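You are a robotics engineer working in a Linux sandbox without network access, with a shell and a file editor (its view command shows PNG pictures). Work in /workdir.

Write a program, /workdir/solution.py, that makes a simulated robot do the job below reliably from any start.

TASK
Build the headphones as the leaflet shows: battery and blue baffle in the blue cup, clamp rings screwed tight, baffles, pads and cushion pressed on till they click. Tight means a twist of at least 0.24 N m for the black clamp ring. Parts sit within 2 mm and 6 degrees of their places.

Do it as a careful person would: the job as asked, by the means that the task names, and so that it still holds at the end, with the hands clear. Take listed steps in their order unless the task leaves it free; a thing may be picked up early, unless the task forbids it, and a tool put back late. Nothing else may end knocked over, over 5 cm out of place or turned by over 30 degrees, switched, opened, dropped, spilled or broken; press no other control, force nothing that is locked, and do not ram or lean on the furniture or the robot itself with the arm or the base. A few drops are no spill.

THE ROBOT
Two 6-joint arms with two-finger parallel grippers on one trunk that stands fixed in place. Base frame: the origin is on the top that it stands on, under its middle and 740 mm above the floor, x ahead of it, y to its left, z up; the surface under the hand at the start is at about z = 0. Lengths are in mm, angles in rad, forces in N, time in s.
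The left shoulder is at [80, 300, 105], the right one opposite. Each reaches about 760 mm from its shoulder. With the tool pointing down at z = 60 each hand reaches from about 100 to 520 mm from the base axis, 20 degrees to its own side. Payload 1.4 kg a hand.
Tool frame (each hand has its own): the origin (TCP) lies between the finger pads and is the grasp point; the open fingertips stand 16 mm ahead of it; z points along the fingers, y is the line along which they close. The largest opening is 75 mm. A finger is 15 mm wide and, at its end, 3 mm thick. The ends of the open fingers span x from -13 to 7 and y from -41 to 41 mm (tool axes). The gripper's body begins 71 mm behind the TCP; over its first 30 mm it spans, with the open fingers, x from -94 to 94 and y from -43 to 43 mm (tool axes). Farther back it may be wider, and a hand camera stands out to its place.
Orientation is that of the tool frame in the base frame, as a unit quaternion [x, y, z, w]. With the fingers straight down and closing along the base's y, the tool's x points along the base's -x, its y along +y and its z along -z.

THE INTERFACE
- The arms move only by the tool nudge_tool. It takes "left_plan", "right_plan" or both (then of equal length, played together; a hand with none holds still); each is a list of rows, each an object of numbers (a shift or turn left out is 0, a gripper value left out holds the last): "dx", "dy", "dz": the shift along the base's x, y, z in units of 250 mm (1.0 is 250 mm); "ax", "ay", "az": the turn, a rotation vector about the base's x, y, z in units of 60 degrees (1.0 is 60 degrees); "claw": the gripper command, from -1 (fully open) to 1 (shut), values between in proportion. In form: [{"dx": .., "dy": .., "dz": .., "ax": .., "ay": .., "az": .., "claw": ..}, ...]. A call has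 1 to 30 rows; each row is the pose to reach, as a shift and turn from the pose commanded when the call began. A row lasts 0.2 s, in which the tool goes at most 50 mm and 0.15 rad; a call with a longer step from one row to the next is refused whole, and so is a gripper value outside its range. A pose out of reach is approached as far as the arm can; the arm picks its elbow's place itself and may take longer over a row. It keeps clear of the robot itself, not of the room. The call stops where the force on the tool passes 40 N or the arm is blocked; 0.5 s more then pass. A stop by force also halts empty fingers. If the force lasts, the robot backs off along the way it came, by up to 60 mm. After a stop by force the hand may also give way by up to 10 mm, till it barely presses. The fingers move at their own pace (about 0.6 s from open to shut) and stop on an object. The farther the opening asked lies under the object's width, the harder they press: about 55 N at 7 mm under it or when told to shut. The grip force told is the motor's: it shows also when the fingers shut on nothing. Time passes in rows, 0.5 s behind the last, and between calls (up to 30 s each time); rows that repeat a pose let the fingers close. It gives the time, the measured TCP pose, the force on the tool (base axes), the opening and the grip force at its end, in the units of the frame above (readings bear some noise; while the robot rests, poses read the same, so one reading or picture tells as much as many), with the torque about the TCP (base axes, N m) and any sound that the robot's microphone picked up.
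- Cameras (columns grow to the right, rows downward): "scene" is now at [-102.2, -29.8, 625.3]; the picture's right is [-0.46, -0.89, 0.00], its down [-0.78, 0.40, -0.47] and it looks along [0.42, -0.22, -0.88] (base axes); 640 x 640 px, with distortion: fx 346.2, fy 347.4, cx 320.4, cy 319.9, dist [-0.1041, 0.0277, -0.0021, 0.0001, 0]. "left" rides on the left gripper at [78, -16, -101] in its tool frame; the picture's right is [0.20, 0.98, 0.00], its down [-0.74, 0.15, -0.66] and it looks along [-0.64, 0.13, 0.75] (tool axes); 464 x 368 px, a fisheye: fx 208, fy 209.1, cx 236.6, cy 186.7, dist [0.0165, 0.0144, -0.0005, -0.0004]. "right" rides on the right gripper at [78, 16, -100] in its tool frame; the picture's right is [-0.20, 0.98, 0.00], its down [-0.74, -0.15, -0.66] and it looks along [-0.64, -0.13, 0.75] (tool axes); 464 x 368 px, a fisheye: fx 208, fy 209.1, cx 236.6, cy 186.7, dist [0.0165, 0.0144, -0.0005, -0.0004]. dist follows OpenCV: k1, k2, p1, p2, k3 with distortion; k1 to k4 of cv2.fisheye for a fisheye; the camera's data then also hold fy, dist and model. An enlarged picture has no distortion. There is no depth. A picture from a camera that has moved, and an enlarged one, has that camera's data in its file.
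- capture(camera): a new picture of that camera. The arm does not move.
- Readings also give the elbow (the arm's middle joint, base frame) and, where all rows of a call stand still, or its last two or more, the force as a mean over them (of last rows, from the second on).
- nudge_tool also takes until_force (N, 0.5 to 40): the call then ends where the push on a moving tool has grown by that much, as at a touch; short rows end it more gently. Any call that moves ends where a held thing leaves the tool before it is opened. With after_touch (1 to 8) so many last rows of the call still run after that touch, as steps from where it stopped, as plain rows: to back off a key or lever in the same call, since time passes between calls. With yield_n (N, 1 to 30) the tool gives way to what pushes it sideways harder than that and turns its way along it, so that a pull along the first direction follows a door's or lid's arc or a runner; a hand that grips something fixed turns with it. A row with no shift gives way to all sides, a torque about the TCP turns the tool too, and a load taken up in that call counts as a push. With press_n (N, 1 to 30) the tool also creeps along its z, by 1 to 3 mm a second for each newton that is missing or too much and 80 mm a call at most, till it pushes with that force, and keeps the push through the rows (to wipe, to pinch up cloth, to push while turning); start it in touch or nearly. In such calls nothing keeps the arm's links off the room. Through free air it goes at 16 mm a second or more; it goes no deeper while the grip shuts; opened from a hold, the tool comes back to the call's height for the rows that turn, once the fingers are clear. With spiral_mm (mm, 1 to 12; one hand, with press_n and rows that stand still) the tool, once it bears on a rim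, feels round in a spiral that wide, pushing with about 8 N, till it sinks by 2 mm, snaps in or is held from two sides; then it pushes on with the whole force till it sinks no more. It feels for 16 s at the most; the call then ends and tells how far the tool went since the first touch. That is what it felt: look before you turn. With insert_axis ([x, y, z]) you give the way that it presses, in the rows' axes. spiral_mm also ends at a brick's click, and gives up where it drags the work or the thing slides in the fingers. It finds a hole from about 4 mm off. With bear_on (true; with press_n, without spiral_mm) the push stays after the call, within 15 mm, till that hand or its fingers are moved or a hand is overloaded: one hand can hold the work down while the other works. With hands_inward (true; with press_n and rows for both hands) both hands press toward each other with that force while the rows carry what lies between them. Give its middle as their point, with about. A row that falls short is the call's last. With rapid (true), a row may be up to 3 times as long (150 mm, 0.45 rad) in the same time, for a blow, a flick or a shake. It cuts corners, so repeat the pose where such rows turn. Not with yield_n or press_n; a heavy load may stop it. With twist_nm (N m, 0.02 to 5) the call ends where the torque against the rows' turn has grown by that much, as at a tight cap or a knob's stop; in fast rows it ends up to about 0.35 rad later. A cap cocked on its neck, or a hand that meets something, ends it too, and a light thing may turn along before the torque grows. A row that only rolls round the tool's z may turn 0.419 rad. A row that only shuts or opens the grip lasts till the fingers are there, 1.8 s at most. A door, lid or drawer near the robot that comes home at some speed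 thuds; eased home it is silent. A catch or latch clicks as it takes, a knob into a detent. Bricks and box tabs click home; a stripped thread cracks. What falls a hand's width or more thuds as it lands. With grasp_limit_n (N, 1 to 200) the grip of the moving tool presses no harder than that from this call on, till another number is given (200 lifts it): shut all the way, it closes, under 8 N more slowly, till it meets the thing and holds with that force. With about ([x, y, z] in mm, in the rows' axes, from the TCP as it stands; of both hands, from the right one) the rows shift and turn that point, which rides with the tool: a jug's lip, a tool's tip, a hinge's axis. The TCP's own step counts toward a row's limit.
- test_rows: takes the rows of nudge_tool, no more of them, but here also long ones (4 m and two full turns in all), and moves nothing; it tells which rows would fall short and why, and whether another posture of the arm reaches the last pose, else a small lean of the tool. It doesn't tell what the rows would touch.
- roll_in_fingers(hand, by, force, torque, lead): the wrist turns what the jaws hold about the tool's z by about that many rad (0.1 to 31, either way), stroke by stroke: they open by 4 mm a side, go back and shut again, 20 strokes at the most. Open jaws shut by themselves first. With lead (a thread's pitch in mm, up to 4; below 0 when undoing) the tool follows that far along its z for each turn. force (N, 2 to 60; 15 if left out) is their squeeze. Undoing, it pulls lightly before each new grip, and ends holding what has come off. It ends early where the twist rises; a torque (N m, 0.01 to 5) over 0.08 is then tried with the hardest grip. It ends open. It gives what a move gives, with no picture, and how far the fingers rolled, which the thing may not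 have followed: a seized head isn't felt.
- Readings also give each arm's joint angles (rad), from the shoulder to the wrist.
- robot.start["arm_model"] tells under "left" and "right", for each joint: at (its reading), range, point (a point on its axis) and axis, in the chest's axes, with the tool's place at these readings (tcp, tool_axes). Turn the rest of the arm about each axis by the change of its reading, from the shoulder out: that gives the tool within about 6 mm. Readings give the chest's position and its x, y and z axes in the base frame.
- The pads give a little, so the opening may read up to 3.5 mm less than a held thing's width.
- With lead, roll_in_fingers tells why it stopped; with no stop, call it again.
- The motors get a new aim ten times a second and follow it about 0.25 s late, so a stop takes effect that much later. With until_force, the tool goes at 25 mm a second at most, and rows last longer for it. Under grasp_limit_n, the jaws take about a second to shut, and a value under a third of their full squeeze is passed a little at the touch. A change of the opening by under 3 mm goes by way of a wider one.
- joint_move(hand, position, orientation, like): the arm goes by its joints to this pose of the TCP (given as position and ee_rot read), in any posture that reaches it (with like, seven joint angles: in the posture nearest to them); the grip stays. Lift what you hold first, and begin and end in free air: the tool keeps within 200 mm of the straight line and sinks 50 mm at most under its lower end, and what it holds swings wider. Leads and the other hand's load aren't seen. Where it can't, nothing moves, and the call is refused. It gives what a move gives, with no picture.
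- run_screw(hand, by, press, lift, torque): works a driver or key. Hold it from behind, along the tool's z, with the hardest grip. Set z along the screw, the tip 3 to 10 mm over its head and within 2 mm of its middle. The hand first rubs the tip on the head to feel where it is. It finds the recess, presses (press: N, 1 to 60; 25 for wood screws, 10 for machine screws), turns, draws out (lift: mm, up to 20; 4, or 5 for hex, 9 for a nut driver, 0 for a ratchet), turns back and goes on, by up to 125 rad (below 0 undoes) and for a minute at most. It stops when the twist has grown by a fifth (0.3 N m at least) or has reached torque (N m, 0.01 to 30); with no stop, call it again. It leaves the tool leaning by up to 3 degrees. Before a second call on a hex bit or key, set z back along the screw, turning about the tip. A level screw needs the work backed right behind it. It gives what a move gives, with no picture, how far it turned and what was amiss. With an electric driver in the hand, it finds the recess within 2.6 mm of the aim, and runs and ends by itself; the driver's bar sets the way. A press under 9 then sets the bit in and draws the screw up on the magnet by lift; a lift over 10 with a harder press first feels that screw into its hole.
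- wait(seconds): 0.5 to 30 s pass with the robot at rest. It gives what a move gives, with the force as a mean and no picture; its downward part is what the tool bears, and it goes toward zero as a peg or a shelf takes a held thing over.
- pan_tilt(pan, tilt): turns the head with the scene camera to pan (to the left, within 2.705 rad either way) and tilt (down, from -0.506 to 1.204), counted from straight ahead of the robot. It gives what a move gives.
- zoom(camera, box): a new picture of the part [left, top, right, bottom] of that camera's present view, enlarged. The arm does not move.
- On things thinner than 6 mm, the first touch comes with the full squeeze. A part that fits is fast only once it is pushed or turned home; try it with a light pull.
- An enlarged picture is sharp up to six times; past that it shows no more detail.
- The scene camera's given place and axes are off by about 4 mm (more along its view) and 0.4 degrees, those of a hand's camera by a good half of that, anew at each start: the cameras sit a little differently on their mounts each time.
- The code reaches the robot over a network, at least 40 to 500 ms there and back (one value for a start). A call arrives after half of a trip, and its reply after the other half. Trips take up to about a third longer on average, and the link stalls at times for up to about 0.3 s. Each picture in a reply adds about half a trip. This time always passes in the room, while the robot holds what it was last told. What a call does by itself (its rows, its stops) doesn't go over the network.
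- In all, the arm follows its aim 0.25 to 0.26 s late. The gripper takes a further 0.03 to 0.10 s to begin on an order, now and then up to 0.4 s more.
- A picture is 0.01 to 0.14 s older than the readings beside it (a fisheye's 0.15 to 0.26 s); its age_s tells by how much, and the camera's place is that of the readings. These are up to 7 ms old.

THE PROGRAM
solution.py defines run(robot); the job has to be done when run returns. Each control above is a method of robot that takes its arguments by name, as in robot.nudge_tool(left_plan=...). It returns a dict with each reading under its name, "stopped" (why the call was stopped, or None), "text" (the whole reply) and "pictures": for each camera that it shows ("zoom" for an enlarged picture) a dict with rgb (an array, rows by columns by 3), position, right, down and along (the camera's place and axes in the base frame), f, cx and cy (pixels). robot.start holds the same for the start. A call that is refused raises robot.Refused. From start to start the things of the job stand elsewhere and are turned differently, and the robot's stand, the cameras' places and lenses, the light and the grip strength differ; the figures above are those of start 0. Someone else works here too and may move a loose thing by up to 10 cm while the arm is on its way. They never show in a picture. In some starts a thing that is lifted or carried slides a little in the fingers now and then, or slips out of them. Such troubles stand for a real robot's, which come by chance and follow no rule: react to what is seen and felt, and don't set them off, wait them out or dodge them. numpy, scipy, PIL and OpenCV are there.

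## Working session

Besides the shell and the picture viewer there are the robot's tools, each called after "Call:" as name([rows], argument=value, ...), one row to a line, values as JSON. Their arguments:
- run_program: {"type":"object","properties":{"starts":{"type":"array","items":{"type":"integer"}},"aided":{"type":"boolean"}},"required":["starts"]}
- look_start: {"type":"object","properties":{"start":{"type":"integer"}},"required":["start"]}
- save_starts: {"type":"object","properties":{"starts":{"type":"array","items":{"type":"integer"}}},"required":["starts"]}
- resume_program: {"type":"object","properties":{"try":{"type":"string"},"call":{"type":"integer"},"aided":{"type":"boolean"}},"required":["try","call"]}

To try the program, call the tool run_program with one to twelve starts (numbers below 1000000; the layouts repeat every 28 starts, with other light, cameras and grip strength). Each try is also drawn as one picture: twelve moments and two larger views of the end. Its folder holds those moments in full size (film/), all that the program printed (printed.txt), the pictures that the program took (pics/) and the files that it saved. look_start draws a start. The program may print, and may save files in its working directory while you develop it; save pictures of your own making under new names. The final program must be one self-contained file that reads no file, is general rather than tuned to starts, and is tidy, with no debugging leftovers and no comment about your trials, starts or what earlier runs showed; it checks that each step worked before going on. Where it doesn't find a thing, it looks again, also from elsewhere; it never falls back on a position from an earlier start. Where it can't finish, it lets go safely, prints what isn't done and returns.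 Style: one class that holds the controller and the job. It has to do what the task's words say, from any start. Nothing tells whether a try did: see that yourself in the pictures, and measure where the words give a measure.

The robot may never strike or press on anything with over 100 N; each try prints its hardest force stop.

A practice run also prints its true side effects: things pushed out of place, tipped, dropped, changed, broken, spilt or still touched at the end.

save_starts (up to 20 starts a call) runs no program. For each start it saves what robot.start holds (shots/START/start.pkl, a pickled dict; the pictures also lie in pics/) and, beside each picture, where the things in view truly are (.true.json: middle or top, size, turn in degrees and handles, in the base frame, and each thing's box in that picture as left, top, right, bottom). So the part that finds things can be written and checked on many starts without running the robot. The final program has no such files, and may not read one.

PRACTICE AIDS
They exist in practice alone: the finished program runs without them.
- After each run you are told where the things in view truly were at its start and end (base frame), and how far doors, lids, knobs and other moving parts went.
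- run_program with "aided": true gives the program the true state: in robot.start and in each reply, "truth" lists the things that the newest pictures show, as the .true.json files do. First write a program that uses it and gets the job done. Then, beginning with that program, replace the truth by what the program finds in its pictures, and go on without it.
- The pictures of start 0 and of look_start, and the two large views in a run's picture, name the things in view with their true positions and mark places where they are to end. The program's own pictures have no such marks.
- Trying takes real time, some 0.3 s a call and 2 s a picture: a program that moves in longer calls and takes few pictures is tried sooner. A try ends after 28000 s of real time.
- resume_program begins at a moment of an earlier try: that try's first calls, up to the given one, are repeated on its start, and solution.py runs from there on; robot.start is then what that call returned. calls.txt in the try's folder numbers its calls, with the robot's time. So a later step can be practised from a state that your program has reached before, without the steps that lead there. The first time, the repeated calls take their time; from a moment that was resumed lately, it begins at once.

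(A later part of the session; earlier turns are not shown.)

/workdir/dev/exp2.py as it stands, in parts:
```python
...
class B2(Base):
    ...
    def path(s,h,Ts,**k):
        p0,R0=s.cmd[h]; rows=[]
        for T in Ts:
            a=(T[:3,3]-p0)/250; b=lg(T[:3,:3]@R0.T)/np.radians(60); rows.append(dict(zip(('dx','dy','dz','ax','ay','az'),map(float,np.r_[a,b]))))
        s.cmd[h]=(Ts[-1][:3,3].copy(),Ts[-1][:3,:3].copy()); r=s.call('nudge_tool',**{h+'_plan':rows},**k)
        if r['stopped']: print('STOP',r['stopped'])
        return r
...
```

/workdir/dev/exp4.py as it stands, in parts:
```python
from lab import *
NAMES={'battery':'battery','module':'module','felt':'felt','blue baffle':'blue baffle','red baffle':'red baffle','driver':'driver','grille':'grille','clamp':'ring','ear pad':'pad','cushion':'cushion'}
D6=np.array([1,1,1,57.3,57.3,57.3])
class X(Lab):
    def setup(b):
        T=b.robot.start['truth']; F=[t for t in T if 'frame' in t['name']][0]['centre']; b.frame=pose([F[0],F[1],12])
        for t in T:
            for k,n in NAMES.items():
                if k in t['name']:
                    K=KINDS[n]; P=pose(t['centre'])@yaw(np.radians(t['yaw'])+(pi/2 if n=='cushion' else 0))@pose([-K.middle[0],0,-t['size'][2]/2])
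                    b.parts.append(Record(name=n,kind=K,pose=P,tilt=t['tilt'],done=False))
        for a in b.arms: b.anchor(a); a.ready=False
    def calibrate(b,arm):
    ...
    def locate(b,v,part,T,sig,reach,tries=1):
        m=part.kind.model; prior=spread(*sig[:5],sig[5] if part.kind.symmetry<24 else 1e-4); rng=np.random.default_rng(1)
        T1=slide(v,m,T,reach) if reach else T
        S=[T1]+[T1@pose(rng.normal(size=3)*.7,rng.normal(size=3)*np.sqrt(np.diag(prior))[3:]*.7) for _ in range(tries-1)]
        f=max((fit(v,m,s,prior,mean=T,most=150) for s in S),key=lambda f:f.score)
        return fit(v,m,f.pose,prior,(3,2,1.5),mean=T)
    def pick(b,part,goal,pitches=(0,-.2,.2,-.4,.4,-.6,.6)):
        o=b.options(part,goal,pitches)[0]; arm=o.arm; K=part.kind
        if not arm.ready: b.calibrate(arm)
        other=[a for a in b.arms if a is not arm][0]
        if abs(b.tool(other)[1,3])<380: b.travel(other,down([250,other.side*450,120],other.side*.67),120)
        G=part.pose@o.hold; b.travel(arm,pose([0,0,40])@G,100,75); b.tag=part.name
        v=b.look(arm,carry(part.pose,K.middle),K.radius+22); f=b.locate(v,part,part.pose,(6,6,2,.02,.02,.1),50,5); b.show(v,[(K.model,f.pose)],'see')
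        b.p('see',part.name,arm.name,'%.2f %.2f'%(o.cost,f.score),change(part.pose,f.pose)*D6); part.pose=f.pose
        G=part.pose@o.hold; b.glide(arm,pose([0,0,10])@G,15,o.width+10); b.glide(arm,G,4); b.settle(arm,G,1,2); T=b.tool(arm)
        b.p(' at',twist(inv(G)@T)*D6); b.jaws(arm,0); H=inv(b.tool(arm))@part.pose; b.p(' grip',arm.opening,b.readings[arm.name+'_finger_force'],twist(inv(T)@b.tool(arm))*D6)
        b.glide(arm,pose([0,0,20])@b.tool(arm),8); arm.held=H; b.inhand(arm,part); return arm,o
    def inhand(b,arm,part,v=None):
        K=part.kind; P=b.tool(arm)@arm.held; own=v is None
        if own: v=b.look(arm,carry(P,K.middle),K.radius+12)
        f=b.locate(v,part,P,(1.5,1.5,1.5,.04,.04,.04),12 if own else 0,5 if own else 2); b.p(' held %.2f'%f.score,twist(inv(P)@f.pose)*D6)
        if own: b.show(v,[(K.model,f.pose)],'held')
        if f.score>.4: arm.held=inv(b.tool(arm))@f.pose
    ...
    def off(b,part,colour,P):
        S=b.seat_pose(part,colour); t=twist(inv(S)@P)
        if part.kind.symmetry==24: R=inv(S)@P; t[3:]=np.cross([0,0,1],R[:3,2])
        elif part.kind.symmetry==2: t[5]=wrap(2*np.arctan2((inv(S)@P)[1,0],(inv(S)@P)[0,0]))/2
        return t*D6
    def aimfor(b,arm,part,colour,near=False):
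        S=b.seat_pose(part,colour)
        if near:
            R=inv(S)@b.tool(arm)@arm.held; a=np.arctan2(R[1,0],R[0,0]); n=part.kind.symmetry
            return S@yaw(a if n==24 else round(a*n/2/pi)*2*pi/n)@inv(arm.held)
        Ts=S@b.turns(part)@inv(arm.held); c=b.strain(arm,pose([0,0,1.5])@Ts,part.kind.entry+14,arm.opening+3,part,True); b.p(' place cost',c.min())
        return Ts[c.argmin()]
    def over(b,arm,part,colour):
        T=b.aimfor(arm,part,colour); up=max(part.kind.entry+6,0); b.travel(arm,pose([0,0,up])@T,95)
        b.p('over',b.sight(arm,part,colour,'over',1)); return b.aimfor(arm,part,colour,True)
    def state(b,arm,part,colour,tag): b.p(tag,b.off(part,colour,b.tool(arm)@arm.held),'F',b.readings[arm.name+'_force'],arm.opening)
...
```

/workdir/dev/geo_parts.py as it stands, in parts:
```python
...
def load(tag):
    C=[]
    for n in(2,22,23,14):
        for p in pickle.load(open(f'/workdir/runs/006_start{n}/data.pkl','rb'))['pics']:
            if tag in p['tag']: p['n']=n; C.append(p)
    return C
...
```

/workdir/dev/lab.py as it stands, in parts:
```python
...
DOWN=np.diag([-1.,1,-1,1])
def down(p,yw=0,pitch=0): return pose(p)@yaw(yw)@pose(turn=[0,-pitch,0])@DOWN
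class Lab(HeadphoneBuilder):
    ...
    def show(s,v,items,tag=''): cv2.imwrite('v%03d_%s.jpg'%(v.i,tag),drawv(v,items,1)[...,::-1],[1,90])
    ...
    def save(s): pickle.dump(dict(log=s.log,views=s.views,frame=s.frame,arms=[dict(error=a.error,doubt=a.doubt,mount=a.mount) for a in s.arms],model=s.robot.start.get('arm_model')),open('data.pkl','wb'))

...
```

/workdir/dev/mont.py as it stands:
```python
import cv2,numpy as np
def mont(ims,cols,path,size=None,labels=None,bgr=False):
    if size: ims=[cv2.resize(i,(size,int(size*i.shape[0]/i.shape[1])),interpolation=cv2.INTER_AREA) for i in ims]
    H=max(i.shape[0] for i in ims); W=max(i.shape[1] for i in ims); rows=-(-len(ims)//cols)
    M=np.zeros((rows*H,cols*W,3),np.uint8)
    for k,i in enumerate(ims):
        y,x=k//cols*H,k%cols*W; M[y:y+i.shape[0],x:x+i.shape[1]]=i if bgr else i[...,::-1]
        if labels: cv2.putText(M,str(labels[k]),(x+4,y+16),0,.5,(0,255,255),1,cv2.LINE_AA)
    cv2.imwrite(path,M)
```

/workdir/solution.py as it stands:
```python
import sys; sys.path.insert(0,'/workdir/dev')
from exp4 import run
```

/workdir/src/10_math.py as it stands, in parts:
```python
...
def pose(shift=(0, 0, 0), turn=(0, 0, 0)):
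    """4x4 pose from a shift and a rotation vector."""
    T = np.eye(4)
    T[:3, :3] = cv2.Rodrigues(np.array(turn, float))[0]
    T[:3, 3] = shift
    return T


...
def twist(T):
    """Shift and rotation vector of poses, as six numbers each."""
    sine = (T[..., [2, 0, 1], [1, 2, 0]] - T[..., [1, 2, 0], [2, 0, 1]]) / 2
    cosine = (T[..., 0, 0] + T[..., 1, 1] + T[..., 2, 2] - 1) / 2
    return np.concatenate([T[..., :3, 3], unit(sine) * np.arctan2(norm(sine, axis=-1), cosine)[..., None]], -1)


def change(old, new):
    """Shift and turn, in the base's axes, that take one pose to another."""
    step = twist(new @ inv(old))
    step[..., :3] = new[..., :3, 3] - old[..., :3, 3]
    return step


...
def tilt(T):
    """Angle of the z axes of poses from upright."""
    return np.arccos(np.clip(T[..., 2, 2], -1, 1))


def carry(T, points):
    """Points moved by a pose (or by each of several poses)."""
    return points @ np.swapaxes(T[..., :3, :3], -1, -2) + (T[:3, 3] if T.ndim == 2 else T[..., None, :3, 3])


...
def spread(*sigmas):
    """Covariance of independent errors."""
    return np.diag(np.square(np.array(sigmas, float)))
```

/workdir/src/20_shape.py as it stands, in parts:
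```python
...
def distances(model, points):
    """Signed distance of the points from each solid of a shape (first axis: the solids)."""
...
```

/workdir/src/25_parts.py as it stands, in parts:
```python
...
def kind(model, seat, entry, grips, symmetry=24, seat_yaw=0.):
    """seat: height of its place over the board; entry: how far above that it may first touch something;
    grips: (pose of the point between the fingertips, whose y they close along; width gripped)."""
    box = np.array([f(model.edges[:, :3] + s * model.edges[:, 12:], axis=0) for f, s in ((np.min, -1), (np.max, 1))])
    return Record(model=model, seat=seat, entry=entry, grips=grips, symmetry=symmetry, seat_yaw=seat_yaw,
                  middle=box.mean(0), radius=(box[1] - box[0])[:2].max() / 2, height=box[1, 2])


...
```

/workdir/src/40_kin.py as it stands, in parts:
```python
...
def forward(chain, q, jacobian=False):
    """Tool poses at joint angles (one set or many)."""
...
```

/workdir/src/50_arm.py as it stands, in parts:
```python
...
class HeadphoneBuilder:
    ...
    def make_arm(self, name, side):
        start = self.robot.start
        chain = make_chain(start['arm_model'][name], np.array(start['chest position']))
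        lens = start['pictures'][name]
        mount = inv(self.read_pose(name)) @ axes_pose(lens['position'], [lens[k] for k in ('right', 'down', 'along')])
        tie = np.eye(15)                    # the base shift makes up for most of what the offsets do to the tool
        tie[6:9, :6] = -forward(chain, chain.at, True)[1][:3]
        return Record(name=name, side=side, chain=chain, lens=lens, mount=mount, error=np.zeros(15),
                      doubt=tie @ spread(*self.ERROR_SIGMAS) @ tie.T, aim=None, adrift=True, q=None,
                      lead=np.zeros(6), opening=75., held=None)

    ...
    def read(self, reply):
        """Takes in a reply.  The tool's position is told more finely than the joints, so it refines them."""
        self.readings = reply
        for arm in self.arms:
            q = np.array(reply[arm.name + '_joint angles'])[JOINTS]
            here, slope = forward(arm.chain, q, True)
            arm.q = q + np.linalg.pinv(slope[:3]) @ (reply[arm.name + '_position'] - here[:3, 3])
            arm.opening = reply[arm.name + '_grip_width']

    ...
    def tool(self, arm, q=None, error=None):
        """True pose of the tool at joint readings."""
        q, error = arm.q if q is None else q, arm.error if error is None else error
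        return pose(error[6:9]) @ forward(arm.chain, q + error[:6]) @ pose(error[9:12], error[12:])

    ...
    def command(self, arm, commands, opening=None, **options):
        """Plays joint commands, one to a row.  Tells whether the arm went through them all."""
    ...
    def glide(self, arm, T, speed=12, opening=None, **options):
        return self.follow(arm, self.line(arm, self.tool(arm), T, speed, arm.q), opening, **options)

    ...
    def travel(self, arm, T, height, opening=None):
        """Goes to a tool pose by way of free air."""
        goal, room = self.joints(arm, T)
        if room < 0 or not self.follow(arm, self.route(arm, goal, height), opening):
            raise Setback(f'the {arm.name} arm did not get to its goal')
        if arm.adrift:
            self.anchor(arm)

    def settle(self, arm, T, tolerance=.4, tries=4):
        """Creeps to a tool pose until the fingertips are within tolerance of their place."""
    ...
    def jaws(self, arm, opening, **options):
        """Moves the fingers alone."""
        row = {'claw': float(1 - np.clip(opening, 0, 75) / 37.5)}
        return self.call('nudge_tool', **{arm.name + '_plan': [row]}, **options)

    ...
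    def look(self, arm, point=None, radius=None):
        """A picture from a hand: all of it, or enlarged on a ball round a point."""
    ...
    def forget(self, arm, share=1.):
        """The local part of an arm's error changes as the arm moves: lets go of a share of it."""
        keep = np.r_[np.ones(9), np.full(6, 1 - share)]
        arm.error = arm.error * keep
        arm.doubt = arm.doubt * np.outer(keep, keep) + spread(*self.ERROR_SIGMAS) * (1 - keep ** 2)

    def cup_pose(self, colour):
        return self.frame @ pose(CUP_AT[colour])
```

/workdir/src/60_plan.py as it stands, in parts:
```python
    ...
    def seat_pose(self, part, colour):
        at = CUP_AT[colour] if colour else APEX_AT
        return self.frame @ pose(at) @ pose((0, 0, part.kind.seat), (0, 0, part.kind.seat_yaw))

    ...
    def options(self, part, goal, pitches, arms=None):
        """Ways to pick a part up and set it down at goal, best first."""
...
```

```bash
cd /workdir && head -5 runs/009_start4/calls.txt | cut -c1-150; mkdir -p ck; cat > dev/exp5.py <<'E'
from exp4 import *
KP=np.array([90,90,90,10,10,10.])
class Y(X):
    def ck(b,k):
        st={a:v for a,v in b.__dict__.items() if a in('arms','parts','frame','extra')}; st['k']=k; st['model']=b.robot.start.get('arm_model')
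        pickle.dump(st,open('/workdir/ck/%d_%.1f.pkl'%(b.n,b.readings['time_s']),'wb')); b.p('CK',k)
    @classmethod
    def make(cls,robot):
        if robot.start['time_s']<1: b=cls(robot); b.setup(); return b,0
        b=cls.__new__(cls); b.log=[]; b.views=[]; b.truth=robot.start.get('truth'); b.n=int(os.getcwd().split('start')[-1].split('_')[0]); b.f=open('log.txt','w'); b.robot=robot; b.sounds=''
        fs=glob.glob('/workdir/ck/%d_*.pkl'%b.n); f=min(fs,key=lambda f:(round(abs(float(f.split('_')[-1][:-4])-robot.start['time_s']),1),-os.path.getmtime(f)))
        st=pickle.load(open(f,'rb')); k=st.pop('k'); robot.start['arm_model']=st.pop('model'); b.__dict__.update(st); b.read(robot.start); b.p('resumed',f,k)
        for p in b.parts: p.kind=KINDS[p.name]
        return b,k
    def park(b,arm):
        T=down([250,arm.side*np.clip(arm.side*b.frame[1,3]+470,300,450),120],0); T=down(T[:3,3],np.arctan2(*(T[:2,3]-arm.chain.base)[::-1]))
        if norm((b.tool(arm)-T)[:3,3])>30: b.travel(arm,T,120)
    def pick(b,part,goal,pitches=(0,-.2,.2,-.4,.4,-.6,.6),limit=200):
        o=b.options(part,goal,pitches)[0]; arm=o.arm; K=part.kind
        b.park([a for a in b.arms if a is not arm][0])
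        if not arm.ready: b.calibrate(arm)
        G=part.pose@o.hold; b.travel(arm,pose([0,0,40])@G,100,75); b.tag=part.name
        v=b.look(arm,carry(part.pose,K.middle),K.radius+22); f=b.locate(v,part,part.pose,(6,6,2,.02,.02,.1),50,5); b.show(v,[(K.model,f.pose)],'see')
        b.p('see',part.name,arm.name,'%.2f %.2f'%(o.cost,f.score),'pitch %.2f'%tilt(o.hold@DOWN),change(part.pose,f.pose)*D6); part.pose=f.pose
        G=part.pose@o.hold; b.glide(arm,pose([0,0,max(10,K.height-o.hold[2,3]+20)])@G,15,o.width+10); b.glide(arm,G,4); b.settle(arm,G,1,2); T=b.tool(arm)
        b.jaws(arm,0,grasp_limit_n=limit); H=inv(b.tool(arm))@part.pose; b.p(' at',twist(inv(G)@T)*D6,' grip',arm.opening,b.readings[arm.name+'_finger_force'])
        b.glide(arm,pose([0,0,20])@b.tool(arm),8); arm.held=H; b.inhand(arm,part); return arm,o
    def target(b,colour): return (CUP[colour],b.cup_pose(colour)) if colour else (BAND,b.frame@pose(APEX_AT))
    def hide(b,v,things):
        for m,P in things: v.blockers.append(lambda p,m=m,Pi=inv(P):distances(m,carry(Pi,p)).min(0)-.5)
    def inside(b,colour,but=None): return [(p.kind.model,p.pose) for p in b.parts if p.done==colour and p is not but]
    def sight(b,arm,part,colour,tag,share=.5):
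        M,C=b.target(colour); K=part.kind; b.forget(arm,share); v=b.look(arm,C[:3,3]+[0,0,28],max(56,K.radius+15)); b.inhand(arm,part,v)
        P=b.tool(arm)@arm.held; bl=list(v.blockers); b.hide(v,[(K.model,P)]+b.inside(colour)); T=b.tool(arm)
        ok=b.fix(arm,v,M,C,20 if share==1 else 0); P=b.tool(arm)@arm.held
        b.p(' fix',ok,change(T,b.tool(arm))*D6); v.blockers=bl; b.show(v,[(M,C),(K.model,P)],tag)
        return b.off(part,colour,P)
    def push(b,arm,forces,F=(0,0,-1),log=True):
        q=arm.q; J=forward(arm.chain,q,True)[1][:3]/1000; tau=J.T@np.array(F,float); g=tau/KP
        for f in forces:
            b.command(arm,np.array([q+g*f+np.sign(g)*SLACK*.5*(f>0)]*2)); r=b.readings
            if log: b.p('  push',f,change(b.tool(arm,q),b.tool(arm))*D6,r.get(arm.name+'_mean force'),r.get('sound',''))
    def relax(b,arm): b.command(arm,np.array([arm.q]*2)); arm.lead=np.zeros(6)
    def letgo(b,arm,part,colour,extra=6):
        P=b.tool(arm)@arm.held; b.relax(arm); b.jaws(arm,arm.opening+extra); b.glide(arm,pose([0,0,35])@b.tool(arm),8); b.jaws(arm,75); part.pose=P; part.done=colour; b.check(arm,part,colour)
    def check(b,arm,part,colour):
        M,C=b.target(colour); K=part.kind; b.forget(arm,.7); v=b.look(arm,C[:3,3]+[0,0,28],max(56,K.radius+15)); bl=list(v.blockers); b.hide(v,b.inside(colour))
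        ok=b.fix(arm,v,M,C,10); v.blockers=list(bl); b.hide(v,[(M,C)]+b.inside(colour,part)); f=b.locate(v,part,part.pose,(2,2,2,.04,.04,.04),8,5); part.pose=f.pose
        b.p('CHECK',ok,'%.2f'%f.score,b.off(part,colour,f.pose),[(t['name'],t['centre'],t['tilt']) for t in b.truth if norm(np.array(t['centre'][:2])-C[:2,3])<30]); b.show(v,[(M,C),(K.model,f.pose)],'check')
    def choose(b,name,colour):
        c=[p for p in b.parts if p.name==name and not p.done]; C=b.target(colour)[1]
        return min(c,key=lambda p:norm(p.pose[:3,3]-C[:3,3])+1000*(p.tilt>0))
    def lower(b,arm,part,colour,depth=1.5):
        e=part.kind.entry; T=b.over(arm,part,colour); b.glide(arm,pose([0,0,e+3])@T,4); b.sight(arm,part,colour,'pre'); T=b.aimfor(arm,part,colour,True)
        b.settle(arm,pose([0,0,e+2])@T,.5,2); b.state(arm,part,colour,'PRE'); b.glide(arm,pose([0,0,-depth])@T,1.5); b.state(arm,part,colour,'POST'); return T
STEPS=[('battery','blue'),('felt','blue'),('blue baffle','blue'),('driver','blue'),('grille','blue'),('ring','blue')]
def run(robot):
    b,k0=Y.make(robot)
    try:
        for k,(name,colour) in list(enumerate(STEPS))[k0:]:
            b.ck(k); part=b.choose(name,colour)
            if name=='ring': break
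            arm,o=b.pick(part,b.seat_pose(part,colour)); T=b.lower(arm,part,colour,4 if name!='battery' else 1.5)
            b.p('SEEN',b.sight(arm,part,colour,'post'))
            if 'baffle' in name: b.push(arm,[4,8,12,16,20,24,28,14,0]); b.p('SEEN',b.sight(arm,part,colour,'pressed'))
            b.letgo(arm,part,colour)
    except Exception: b.p(traceback.format_exc())
    finally: b.save()
E
echo "import sys; sys.path.insert(0,'/workdir/dev')
from exp5 import run" > solution.py
```

```text
1 1.0 s joint_move
2 2.1 s joint_move
3 5.8 s nudge_tool
4 6.3 s zoom
5 7.0 s zoom
```

Call:
run_program(starts=[18,20], aided=true)

```text
start 18: the program ran to its end; ended at 169 s after 129 calls; force stops 0; side effects: none; picture: runs/010_start18/film.png
truly, at the start (base frame, mm): pouch battery middle [228.0, -85.0, 17.0], turned -86.0 degrees; radio module middle [116.0, -111.0, 5.0], turned 56.0 degrees; felt disc middle [178.0, -229.0, 12.0], turned -105.0 degrees; gold driver middle [276.0, 149.0, 20.0], turned 146.0 degrees; steel grille middle [308.0, 53.0, 19.0], turned -90.0 degrees; felt disc middle [436.0, -515.0, 16.0], turned 24.0 degrees; gold driver middle [134.0, -491.0, 8.0], turned 161.0 degrees; steel grille middle [308.0, -523.0, 19.0], turned -90.0 degrees; blue baffle middle [138.0, -9.0, 6.0], turned 54.0 degrees; black clamp ring middle [360.0, 147.0, 20.0], turned 139.0 degrees; brown ear pad middle [434.0, -45.0, 27.0], turned -90.0 degrees; red baffle middle [238.0, -634.0, 18.0], turned 163.0 degrees; black clamp ring middle [437.0, -607.0, 20.0], turned 82.0 degrees; brown ear pad middle [427.0, -412.0, 27.0], turned -1.0 degrees; headband cushion middle [499.0, -598.0, 28.0], turned 94.0 degrees; headphone frame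 middle [358.0, -235.0, 28.0], turned -90.0 degrees
truly, at the end (base frame, mm): pouch battery middle [285.0, -84.0, 17.0], turned -118.0 degrees; radio module middle [116.0, -111.0, 5.0], turned 56.0 degrees; felt disc middle [178.0, -229.0, 12.0], turned -105.0 degrees; gold driver middle [286.0, -170.0, 44.0], turned -89.0 degrees; steel grille middle [286.0, -170.0, 50.0], turned -45.0 degrees; gold driver middle [134.0, -491.0, 8.0], turned 161.0 degrees; blue baffle middle [288.0, -169.0, 40.0], turned 16.0 degrees; black clamp ring middle [360.0, 147.0, 20.0], turned 139.0 degrees; brown ear pad middle [434.0, -45.0, 27.0], turned -90.0 degrees; red baffle middle [238.0, -634.0, 18.0], turned 163.0 degrees; black clamp ring middle [437.0, -607.0, 20.0], turned 82.0 degrees; brown ear pad middle [427.0, -412.0, 27.0], turned -1.0 degrees; headband cushion middle [499.0, -598.0, 28.0], turned 94.0 degrees; headphone frame middle [358.0, -235.0, 28.0], turned -90.0 degrees; grey work board middle [350.0, -235.0, 16.0], turned -90.0 degrees; headphone leaflet middle [625.0, -235.0, 133.0], turned -90.0 degrees

start 20: the program ran to its end; ended at 159 s after 124 calls; force stops 0; side effects: none; picture: runs/010_start20/film.png
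truly, at the start (base frame, mm): pouch battery middle [228.0, 115.0, 17.0], turned -86.0 degrees; radio module middle [111.0, -11.0, 5.0], turned 155.0 degrees; felt disc middle [232.0, 191.0, 16.0], turned -90.0 degrees; gold driver middle [144.0, 96.0, 8.0], turned 135.0 degrees; steel grille middle [308.0, 253.0, 19.0], turned -90.0 degrees; felt disc middle [360.0, -450.0, 11.0], turned 141.0 degrees; steel grille middle [308.0, -323.0, 19.0], turned -90.0 degrees; blue baffle middle [318.0, 153.0, 18.0], turned -90.0 degrees; black clamp ring middle [248.0, 342.0, 20.0], turned -85.0 degrees; brown ear pad middle [434.0, 155.0, 27.0], turned -90.0 degrees; red baffle middle [318.0, -223.0, 18.0], turned -90.0 degrees; black clamp ring middle [388.0, -367.0, 20.0], turned -115.0 degrees; brown ear pad middle [425.0, -239.0, 27.0], turned 0.0 degrees; headband cushion middle [472.0, -372.0, 28.0], turned 118.0 degrees; headphone frame middle [358.0, -35.0, 28.0], turned -90.0 degrees; grey work board middle [350.0, -35.0, 16.0], turned -90.0 degrees
truly, at the end (base frame, mm): radio module middle [111.0, -11.0, 5.0], turned 155.0 degrees; felt disc middle [287.0, 32.0, 28.0], turned -90.0 degrees; gold driver middle [287.0, 31.0, 43.0], turned 135.0 degrees; steel grille middle [287.0, 31.0, 49.0], turned -91.0 degrees; felt disc middle [360.0, -450.0, 11.0], turned 141.0 degrees; gold driver middle [159.0, -394.0, 8.0], turned -68.0 degrees; steel grille middle [308.0, -323.0, 19.0], turned -90.0 degrees; blue baffle middle [287.0, 31.0, 40.0], turned -105.0 degrees; black clamp ring middle [248.0, 342.0, 20.0], turned -85.0 degrees; brown ear pad middle [434.0, 155.0, 27.0], turned -90.0 degrees; red baffle middle [318.0, -223.0, 18.0], turned -90.0 degrees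; black clamp ring middle [388.0, -367.0, 20.0], turned -115.0 degrees; brown ear pad middle [425.0, -239.0, 27.0], turned 0.0 degrees; headband cushion middle [472.0, -372.0, 28.0], turned 118.0 degrees; headphone frame middle [357.0, -35.0, 28.0], turned -90.0 degrees; grey work board middle [350.0, -35.0, 16.0], turned -90.0 degrees
```

```bash
cd /workdir && cut -c1-250 runs/010_start20/log.txt | grep -v " fix True\| held 0.[6-9]\|place cost"; echo; cut -c1-200 runs/010_start18/log.txt | head -32
```

```text
[2 2] CK 0
[10 17] cal True [-0.56  0.71  0.03  0.2  -1.03 -0.71 -0.66  2.54  2.61 -0.24 -0.75 -0.06 -0.07 -0.06 -0.  ]
[12 20] see battery left 1.92 0.85 pitch 0.00 [-0.5   0.6  -0.34  0.41  0.04 -1.17]
[16 25]  at [ 0.56  0.11 -0.11  0.11  0.09 -0.42]  grip 25.0 56.7
[18 27]  held 0.56 [-0.47 -0.06  0.9  -0.13 -2.79  0.11]
[20 30] over [ 0.85  1.74  9.89  0.08 -1.15  0.23]
[24 33] PRE [ 0.23 -0.64  4.05 -0.09 -0.08  0.02] F [-2.4, 3.3, -1.7] 25.0
[25 35] POST [ 0.21  0.14  0.44 -0.12 -0.06 -0.  ] F [-0.3, -0.4, 3.4] 25.0
[26 35] SEEN [ 0.65 -0.07  0.21  0.12 -0.25  0.13]
[31 41] CHECK True 0.67 [ 0.04  0.42 -0.14  0.83 -3.26  0.34] [('pouch battery', [287.0, 31.0, 20.0], 0)]
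[31 41] CK 1
[33 44] see felt left 0.47 0.96 pitch 0.00 [ 1.65  0.5   0.33  0.31 -0.07 -0.  ]
[37 50]  at [ 0.27 -0.43  0.27  0.13  0.09  0.19]  grip 41.8 57.1
[41 55] over [ 0.89 -0.87 12.39  5.21  0.59 -0.  ]
[45 59] PRE [-1.07  0.77  6.05  0.54  0.4  -0.  ] F [1.9, -3.8, 0.1] 41.8
[46 62] POST [-0.12 -0.62  0.26 -0.16 -0.12  0.  ] F [-0.4, 0.0, 5.5] 41.8
[47 62] SEEN [ 0.41 -0.82  0.89 -0.11 -0.36  0.  ]
[52 68] CHECK True 0.77 [ 0.47 -1.07 -1.75  5.3   1.09 -0.  ] [('pouch battery', [287.0, 31.0, 20.0], 0), ('felt disc', [287.0, 32.0, 28.0], 0)]
[52 68] CK 2
[54 72] see blue baffle left 0.00 0.83 pitch 0.00 [ 0.14  2.91 -2.62  0.07  0.12  0.  ]
[58 78]  at [ 0.13 -0.37 -0.48 -0.05  0.06  0.02]  grip 45.7 57.0
[62 83] over [ 1.57 -0.72 14.94 -0.13  0.07  0.  ]
[66 87] PRE [-0.36 -0.45 11.24 -0.11  0.19  0.  ] F [-2.3, 3.6, -0.5] 45.7
[67 90]   ! nudge_tool None {'heard': 'snap'}
[67 90] POST [-0.36  0.01  0.43 -0.02  0.12  0.  ] F [3.6, -3.4, 6.2] 45.7
[68 90] SEEN [-0.19  0.08  1.3  -0.14 -0.12  0.  ]
[69 92]   push 4 [ 0.3   0.3  -0.2   0.1  -0.07  0.01] None 
[70 93]   push 8 [ 0.3   0.3  -0.6  -0.01  0.02  0.08] None 
[71 94]   push 12 [ 0.2   0.3  -1.    0.08 -0.03  0.04] None 
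[72 95]   push 16 [-0.1   0.1  -1.3   0.15  0.01 -0.04] None 
[73 96]   push 20 [ 0.2   0.4  -1.6   0.09 -0.02  0.04] None 
[74 97]   push 24 [ 0.49  0.6  -1.9   0.2   0.04  0.08] None 
[75 98]   push 28 [ 0.29  0.5  -2.3   0.13 -0.06  0.03] None 
[76 99]   push 14 [-0.    0.   -1.    0.04 -0.09 -0.04] None 
[77 100]   push 0 [-0.3   0.4   0.51  0.02  0.02  0.  ] None 
[78 100] SEEN [-0.15  0.08  1.28 -0.09 -0.04  0.  ]
[83 106] CHECK True 0.78 [ 0.11 -0.09  1.   -0.3  -0.29  0.  ] [('pouch battery', [287.0, 31.0, 20.0], 0), ('felt disc', [287.0, 32.0, 28.0], 0), ('blue baffle', [287.0, 31.0, 40.0], 0)]
[83 106] CK 3
[85 109] see driver left 1.95 0.78 pitch 0.00 [ 0.61 -1.9  -0.49 -0.16  0.23 -0.  ]
[88 114]  at [ 0.79 -0.12  0.67  0.02  0.4  -0.08]  grip 38.0 56.6
[92 118] over [-2.1   0.34 15.81 -0.05  0.21  0.  ]
[96 122] PRE [-0.45 -0.7  11.2   0.06  0.01 -0.  ] F [-3.0, 3.9, -1.2] 38.0
[97 126] POST [ 0.57  0.52  2.3  -0.15 -0.06  0.  ] F [2.8, -4.3, 7.1] 38.0
[98 126]  held 0.58 [ 0.16  0.02 -1.4  -0.41 -1.68  0.  ]
[98 126] SEEN [ 0.41  0.8   1.15  1.4   0.83 -0.  ]
[103 131] CHECK True 0.54 [-0.02  0.39 -0.91  2.43  1.27 -0.  ] [('pouch battery', [287.0, 31.0, 20.0], 0), ('felt disc', [287.0, 32.0, 28.0], 0), ('gold driver', [287.0, 31.0, 43.0], 0), ('blue baffle', [287.0, 31.0, 40.0], 0)]
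[103 131] CK 4
[105 136] see grille left 0.97 0.87 pitch 0.00 [ 2.86  3.29 -3.31  0.28  0.29 -0.  ]
[109 142]  at [-0.48 -0.24 -0.25  0.21  0.09 -0.05]  grip 43.0 56.8
[113 147] over [ 0.55 -0.73 12.16 -0.16  0.5   0.  ]
[117 151] PRE [-0.99 -0.19  5.29  0.13  0.26 -0.  ] F [1.3, -1.3, -0.9] 43.0
[118 154] POST [ 0.13  0.98  1.79  0.01  0.16 -0.  ] F [2.7, -2.6, 6.0] 43.0
[119 154] SEEN [-0.96 -0.02  2.43 -0.   -0.01  0.  ]
[124 159] CHECK True 0.75 [ 0.44 -0.11 -2.77 -0.02  0.54  0.  ] [('pouch battery', [287.0, 31.0, 20.0], 0), ('felt disc', [287.0, 32.0, 28.0], 0), ('gold driver', [287.0, 31.0, 43.0], 0), ('steel grille', [287.0, 31.0, 49.0], 0), ('blue baffle', [287
[124 159] CK 5

[2 2] CK 0
[10 18] cal True [ 0.42 -0.53  0.67  2.52  0.74  1.13 13.21 -0.77 -0.6   0.54  0.76 -0.14 -0.3   0.05  0.  ]
[12 22] see battery right 1.98 0.81 pitch 0.00 [-1.38  1.23  1.66  0.57  0.03  0.64]
[17 28]  at [ 0.84 -0.05  0.58  0.15  0.   -0.02]  grip 0.3 35.6
[19 30]  held 0.00 [ 0.  0.  0. -0. -0. -0.]
[19 30]  place cost 0.06688068016449195
[21 32]  held 0.27 [-2.19 -0.06 -0.71  0.14 -0.17 -0.54]
[21 32]  fix True [ 0.37  0.11 -0.63 -0.12 -0.01 -0.16]
[21 32] over [ 1.7   1.32  5.79  0.02 -0.61 -0.4 ]
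[23 33]  held 0.44 [-3.02 -2.03 -2.42 -0.01 -0.49  0.15]
[23 33]  fix True [ 0.8  -1.15 -0.71 -0.07 -0.03 -0.11]
[24 34] PRE [ 0.12 -0.03  3.92 -0.16 -0.13  0.12] F [2.9, 1.4, -1.2] 0.3
[25 36] POST [ 0.84 -1.32 -2.39 -0.14  0.   -0.05] F [-0.3, 0.3, 1.5] 0.3
[26 36]  held 0.47 [-0.03  0.16 -0.53 -0.87 -0.28  0.24]
[26 36]  fix True [ 0.15  0.38 -0.28 -0.08 -0.05 -0.07]
[26 36] SEEN [-0.01 -1.3  -2.78 -0.98 -0.31  0.12]
[31 42] CHECK True 0.48 [ 1.82 -1.11 -2.5  -1.04 -0.57  0.19] []
[31 42] CK 1
[33 47] see felt right 0.94 1.00 pitch 0.20 [ 1.38 -3.41  1.95 -0.69  0.14 -0.  ]
[38 53]  at [ 2.23 -0.38  0.58  0.03  0.29  0.13]  grip 42.2 50.1
[40 54]  held 1.00 [-0.62  0.34 -0.02 -0.41  0.33  0.  ]
[40 54]  place cost 0.272146825504397
[42 60]  held 1.00 [-0.12  0.26  0.32 -0.35  0.15 -0.  ]
[42 60]  fix True [-0.5   0.04  0.24 -0.03  0.13  0.14]
[42 60] over [-1.38  0.89 11.74 -0.32  0.18  0.  ]
[44 61]  held 0.97 [-0.01 -0.01  0.02 -0.11 -0.1  -0.  ]
[44 61]  fix True [-0.47  0.2  -0.6  -0.06 -0.02  0.11]
[46 63] PRE [-0.24 -0.47  9.12  0.06 -0.01  0.  ] F [2.1, 2.7, 1.1] 42.2
[47 66] POST [-1.    0.53 -5.48 -0.04  0.25  0.  ] F [0.7, 0.0, 1.2] 42.2
[48 66]  held 0.83 [ 0.03 -0.06 -0.06  0.11 -0.46 -0.  ]
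[48 66]  fix True [ 0.3  -0.99 -0.28 -0.01  0.05  0.  ]
[48 66] SEEN [-0.36 -0.55 -5.61  0.43  0.15 -0.  ]
```

```bash
cd /workdir
cat > dev/vm.py <<'E'
import sys,glob,cv2; sys.path.insert(0,'/workdir/dev')
from mont import mont
d=sys.argv[1]; pats=sys.argv[2].split(','); cols=int(sys.argv[3]) if len(sys.argv)>3 else 4; size=int(sys.argv[4]) if len(sys.argv)>4 else 380
fs=[f for p in pats for f in sorted(glob.glob('/workdir/runs/%s/v%s*.jpg'%(d,p)))]
mont([cv2.imread(f) for f in fs],cols,'/tmp/a.png',size=size,labels=[f.split('/')[-1][:-4] for f in fs],bgr=True)
E
python3 dev/vm.py 010_start20 031,052,083,098,103,115,119,124 4 400
```

```text
(no output)
```

View /tmp/a.png

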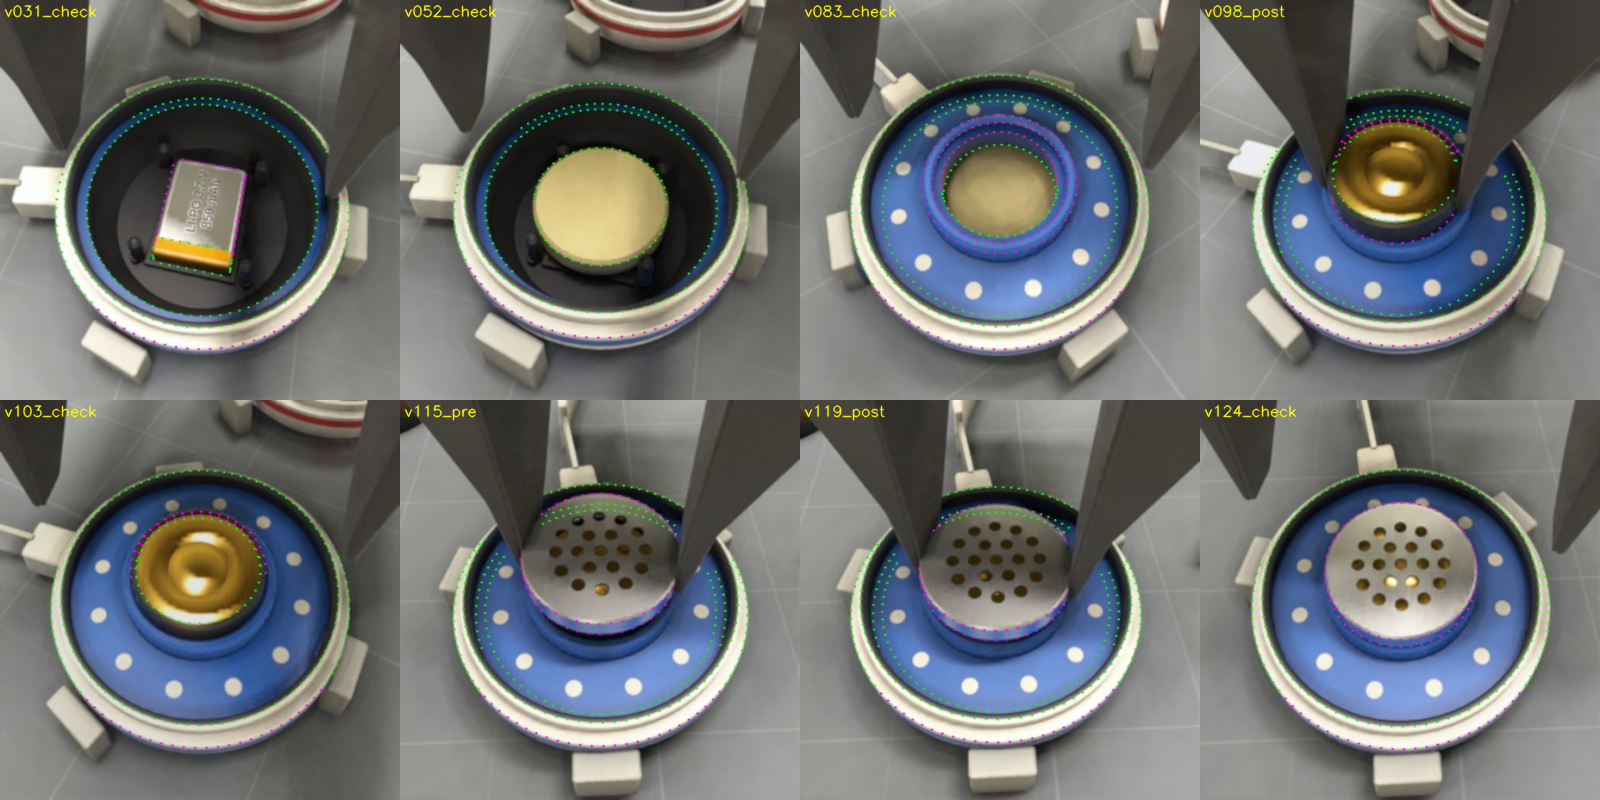

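```bash
cd /workdir && cut -c1-140 runs/010_start18/log.txt | sed -n '/CK 2/,$p' | grep -v "push\|place cost"; python3 - <<'E'
import json
for t in json.load(open('/workdir/shots/20/pics/000_scene.true.json')): print(t) if isinstance(t,dict) else print(t)
E
```

```text
[53 72] CK 2
[55 77] see blue baffle right 0.00 0.84 pitch 0.00 [-1.58  0.14  1.76  1.15  0.31 -0.  ]
[60 83]  at [ 1.38  0.03 -0.1   0.11  0.23 -0.03]  grip 45.6 49.8
[62 84]  held 0.80 [ 0.26 -0.05  0.48 -0.13  0.1   0.  ]
[64 88]  held 0.72 [-0.1   0.02  0.17  0.17  0.06  0.  ]
[64 88]  fix True [-0.44  0.44 -0.25 -0.04 -0.02 -0.05]
[64 88] over [ 0.26 -0.05 14.59 -0.03 -0.09  0.  ]
[66 89]  held 0.72 [-0.04 -0.02 -0.   -0.11 -0.03  0.  ]
[66 89]  fix True [ 0.04  0.8  -0.48 -0.03 -0.   -0.01]
[68 91] PRE [-0.37 -0.17 10.54  0.01  0.11 -0.  ] F [1.8, 1.0, 0.4] 45.6
[69 95]   ! nudge_tool None {'heard': 'snap'}
[69 95] POST [-0.5   0.69  0.65  0.19  0.18 -0.  ] F [1.7, 1.5, 6.8] 45.6
[70 95]  held 0.66 [ 0.21  0.05 -0.13 -0.08 -0.37  0.  ]
[70 95]  fix True [ 0.34 -0.26  0.22 -0.07  0.01 -0.  ]
[70 95] SEEN [ 0.1   0.07  1.    0.16 -0.19  0.  ]
[80 104]  held 0.66 [ 0.07  0.   -0.08  0.13 -0.05  0.  ]
[80 104]  fix True [ 0.31  0.12 -0.42 -0.01  0.03  0.01]
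[80 104] SEEN [ 0.14  0.09  0.94  0.26 -0.15  0.  ]
[85 109] CHECK True 0.81 [ 0.11 -0.04  0.93 -0.09 -0.35  0.  ] [('felt disc', [288.0, -170.0, 22.0], 0), ('blue baffle', [288.0, -169.0, 40.
[85 109] CK 3
[87 115] see driver right 5.31 0.51 pitch 0.20 [-1.52  2.49  4.76  1.22  0.2  -0.  ]
[92 121]  at [-0.48 -0.28  0.96  0.26  0.05  0.06]  grip 38.4 49.6
[94 122]  held 0.76 [-0.51  0.66  1.3  -0.18 -0.   -0.  ]
[97 130]  held 0.75 [-0.22  0.03 -0.13  0.05  0.86 -0.  ]
[97 130]  fix True [ 0.62  2.05 -1.05 -0.02  0.03  0.28]
[97 130] over [-0.49  1.85 13.21  0.9   0.32 -0.  ]
[99 131]  held 0.71 [ 0.08 -0.02  0.09  0.12 -0.3  -0.  ]
[99 131]  fix True [ 0.99 -0.65 -0.68 -0.08 -0.07 -0.07]
[101 133] PRE [-1.5  -1.37  8.93 -0.27  0.43  0.  ] F [1.4, 2.7, 0.3] 38.4
[102 136] POST [-1.1  -0.8   2.15 -0.01  0.15  0.  ] F [-1.8, -1.3, 5.5] 38.4
[103 136]  held 0.68 [ 0.04 -0.1   0.05 -0.23 -0.    0.  ]
[103 136]  fix True [-0.57  0.29  0.32 -0.05  0.04 -0.01]
[103 136] SEEN [-2.38 -0.66  3.06 -0.02  0.46  0.  ]
[108 141] CHECK True 0.59 [-2.55 -1.43  1.29 -0.75  0.95  0.  ] [('gold driver', [285.0, -170.0, 44.0], 8), ('felt disc', [287.0, -170.0, 22
[108 141] CK 4
[110 147] see grille right 1.71 0.94 pitch 0.00 [ 0.95  2.19 -0.12  0.48  0.33 -0.  ]
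[115 153]  at [ 0.38  0.61 -1.59 -0.16 -0.1  -0.03]  grip 42.8 49.9
[117 154]  held 0.91 [-0.33  0.73  0.52  0.04  1.02 -0.  ]
[119 158]  held 0.96 [-0.13 -0.22  0.5   0.02 -0.18 -0.  ]
[119 158]  fix True [-0.21  0.48 -0.11  0.03 -0.01 -0.  ]
[119 158] over [-3.92 -1.4  11.24 -0.03 -0.04  0.  ]
[121 160]  held 0.95 [-0.01  0.02 -0.01  0.14  0.2   0.  ]
[121 160]  fix True [-0.23  0.14 -0.15 -0.03 -0.01 -0.01]
[122 161] PRE [ 0.28 -0.12  6.63  0.21 -0.02  0.  ] F [-3.0, -2.9, 0.3] 42.8
[123 164] POST [-1.43 -0.14 -0.04  0.11 -0.09  0.  ] F [0.7, 1.4, 4.9] 42.8
[124 164]  held 0.95 [-0.02 -0.05  0.03 -0.19  0.11  0.  ]
[124 164]  fix True [ 0.43 -0.75  0.16 -0.04  0.02  0.01]
[124 164] SEEN [-0.9  -1.09  0.24  0.02  0.15 -0.  ]
[129 169] CHECK True 0.90 [-0.46 -0.59 -2.61 -3.38  5.49  0.  ] [('gold driver', [286.0, -170.0, 44.0], 7), ('steel grille', [286.0, -170.0,
[129 169] CK 5
time_s
things
```

```bash
cd /workdir && cat > dev/exp6.py <<'E'
from exp5 import *
def run(robot):
    b,k0=Y.make(robot); R=[]
    try:
        arm=b.arms[0 if b.frame[1,3]>-60 else 1]; b.park([a for a in b.arms if a is not arm][0]); b.calibrate(arm)
        C=b.cup_pose('blue'); az=np.arctan2(*(C[:2,3]-arm.chain.base)[::-1]); b.travel(arm,down(C[:3,3]+[0,0,62],az),100)
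        b.relax(arm); b.forget(arm); v=b.look(arm,C[:3,3]+[0,0,22],56); b.fix(arm,v,CUP['blue'],C,30)
        q0=arm.q.copy(); tri=np.r_[1:9,7:-9:-1,-7:4]/8
        for amp in (np.array([0,0,0,16,16,16.]),np.array([12,24,24,0,0,0.])):
            for u in tri:
                c=q0+amp*u*1e-3; b.command(arm,np.array([c])); q1=arm.q.copy(); raw=np.array(b.readings[arm.name+'_joint angles'])[JOINTS]
                v=b.look(arm,C[:3,3]+[0,0,22],56); f=fit(v,CUP['blue'],C,spread(2,2,2,.01,.01,1e-4),(8,5,3,2,1.5))
                true=C@inv(f.pose)@b.tool(arm); R.append(np.r_[(c-q0)*1e3,(q1-q0)*1e3,change(b.tool(arm,q0),b.tool(arm))[:3],(carry(true,TIP)-carry(b.tool(arm),TIP))])
        np.save('R.npy',R)
    except Exception: b.p(traceback.format_exc())
    finally: b.save()
E
sed -i 's/exp5/exp6/' solution.py
```

```text
(no output)
```

Call:
run_program(starts=[20])

```text
start 20: the program crashed; ended at 0 s after 0 calls; force stops 0; side effects: none; picture: runs/011_start20/film.png
truly, at the start (base frame, mm): pouch battery middle [228.0, 115.0, 17.0], turned -86.0 degrees; radio module middle [111.0, -11.0, 5.0], turned 155.0 degrees; felt disc middle [232.0, 191.0, 16.0], turned -90.0 degrees; gold driver middle [144.0, 96.0, 8.0], turned 135.0 degrees; steel grille middle [308.0, 253.0, 19.0], turned -90.0 degrees; felt disc middle [360.0, -450.0, 11.0], turned 141.0 degrees; steel grille middle [308.0, -323.0, 19.0], turned -90.0 degrees; blue baffle middle [318.0, 153.0, 18.0], turned -90.0 degrees; black clamp ring middle [248.0, 342.0, 20.0], turned -85.0 degrees; brown ear pad middle [434.0, 155.0, 27.0], turned -90.0 degrees; red baffle middle [318.0, -223.0, 18.0], turned -90.0 degrees; black clamp ring middle [388.0, -367.0, 20.0],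 turned -115.0 degrees; brown ear pad middle [425.0, -239.0, 27.0], turned 0.0 degrees; headband cushion middle [472.0, -372.0, 28.0], turned 118.0 degrees; headphone frame middle [358.0, -35.0, 28.0], turned -90.0 degrees; grey work board middle [350.0, -35.0, 16.0], turned -90.0 degrees
truly, at the end (base frame, mm): pouch battery middle [228.0, 115.0, 17.0], turned -86.0 degrees; radio module middle [111.0, -11.0, 5.0], turned 155.0 degrees; felt disc middle [232.0, 191.0, 16.0], turned -90.0 degrees; gold driver middle [144.0, 96.0, 8.0], turned 135.0 degrees; steel grille middle [308.0, 253.0, 19.0], turned -90.0 degrees; felt disc middle [360.0, -450.0, 11.0], turned 141.0 degrees; steel grille middle [308.0, -323.0, 19.0], turned -90.0 degrees; blue baffle middle [318.0, 153.0, 18.0], turned -90.0 degrees; black clamp ring middle [248.0, 342.0, 20.0], turned -85.0 degrees; brown ear pad middle [434.0, 155.0, 27.0], turned -90.0 degrees; red baffle middle [318.0, -223.0, 18.0], turned -90.0 degrees; black clamp ring middle [388.0, -367.0, 20.0], turned -115.0 degrees; brown ear pad middle [425.0, -239.0, 27.0], turned 0.0 degrees; headband cushion middle [472.0, -372.0, 28.0], turned 118.0 degrees; headphone frame middle [358.0, -35.0, 28.0], turned -90.0 degrees; grey work board middle [350.0, -35.0, 16.0], turned -90.0 degrees
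Traceback (most recent call last):
  File "/workdir/dev/exp6.py", line 3, in run
    b,k0=Y.make(robot); R=[]
         ~~~~~~^^^^^^^
  File "/workdir/dev/exp5.py", line 9, in make
    if robot.start['time_s']<1: b=cls(robot); b.setup(); return b,0
                                              ~~~~~~~^^
  File "/workdir/dev/exp4.py", line 6, in setup
    T=b.robot.start['truth']; F=[t for t in T if 'frame' in t['name']][0]['centre']; b.frame=pose([F[0],F[1],12])
      ~~~~~~~~~~~~~^^^^^^^^^
KeyError: 'truth'
```

Call:
run_program(starts=[20], aided=true)

```text
start 20: the program ran to its end; ended at 98 s after 153 calls; force stops 0; side effects: none; picture: runs/012_start20/film.png
truly, at the start (base frame, mm): pouch battery middle [228.0, 115.0, 17.0], turned -86.0 degrees; radio module middle [111.0, -11.0, 5.0], turned 155.0 degrees; felt disc middle [232.0, 191.0, 16.0], turned -90.0 degrees; gold driver middle [144.0, 96.0, 8.0], turned 135.0 degrees; steel grille middle [308.0, 253.0, 19.0], turned -90.0 degrees; felt disc middle [360.0, -450.0, 11.0], turned 141.0 degrees; steel grille middle [308.0, -323.0, 19.0], turned -90.0 degrees; blue baffle middle [318.0, 153.0, 18.0], turned -90.0 degrees; black clamp ring middle [248.0, 342.0, 20.0], turned -85.0 degrees; brown ear pad middle [434.0, 155.0, 27.0], turned -90.0 degrees; red baffle middle [318.0, -223.0, 18.0], turned -90.0 degrees; black clamp ring middle [388.0, -367.0, 20.0], turned -115.0 degrees; brown ear pad middle [425.0, -239.0, 27.0], turned 0.0 degrees; headband cushion middle [472.0, -372.0, 28.0], turned 118.0 degrees; headphone frame middle [358.0, -35.0, 28.0], turned -90.0 degrees; grey work board middle [350.0, -35.0, 16.0], turned -90.0 degrees
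truly, at the end (base frame, mm): pouch battery middle [228.0, 115.0, 17.0], turned -86.0 degrees; radio module middle [111.0, -11.0, 5.0], turned 155.0 degrees; felt disc middle [232.0, 191.0, 16.0], turned -90.0 degrees; gold driver middle [144.0, 96.0, 8.0], turned 135.0 degrees; steel grille middle [308.0, 253.0, 19.0], turned -90.0 degrees; felt disc middle [360.0, -450.0, 11.0], turned 141.0 degrees; gold driver middle [159.0, -394.0, 8.0], turned -68.0 degrees; steel grille middle [308.0, -323.0, 19.0], turned -90.0 degrees; blue baffle middle [318.0, 153.0, 18.0], turned -90.0 degrees; black clamp ring middle [248.0, 342.0, 20.0], turned -85.0 degrees; brown ear pad middle [434.0, 155.0, 27.0], turned -90.0 degrees; red baffle middle [318.0, -223.0, 18.0], turned -90.0 degrees; black clamp ring middle [388.0, -367.0, 20.0], turned -115.0 degrees; brown ear pad middle [425.0, -239.0, 27.0], turned 0.0 degrees; headband cushion middle [472.0, -372.0, 28.0], turned 118.0 degrees; headphone frame middle [358.0, -35.0, 28.0], turned -90.0 degrees
```

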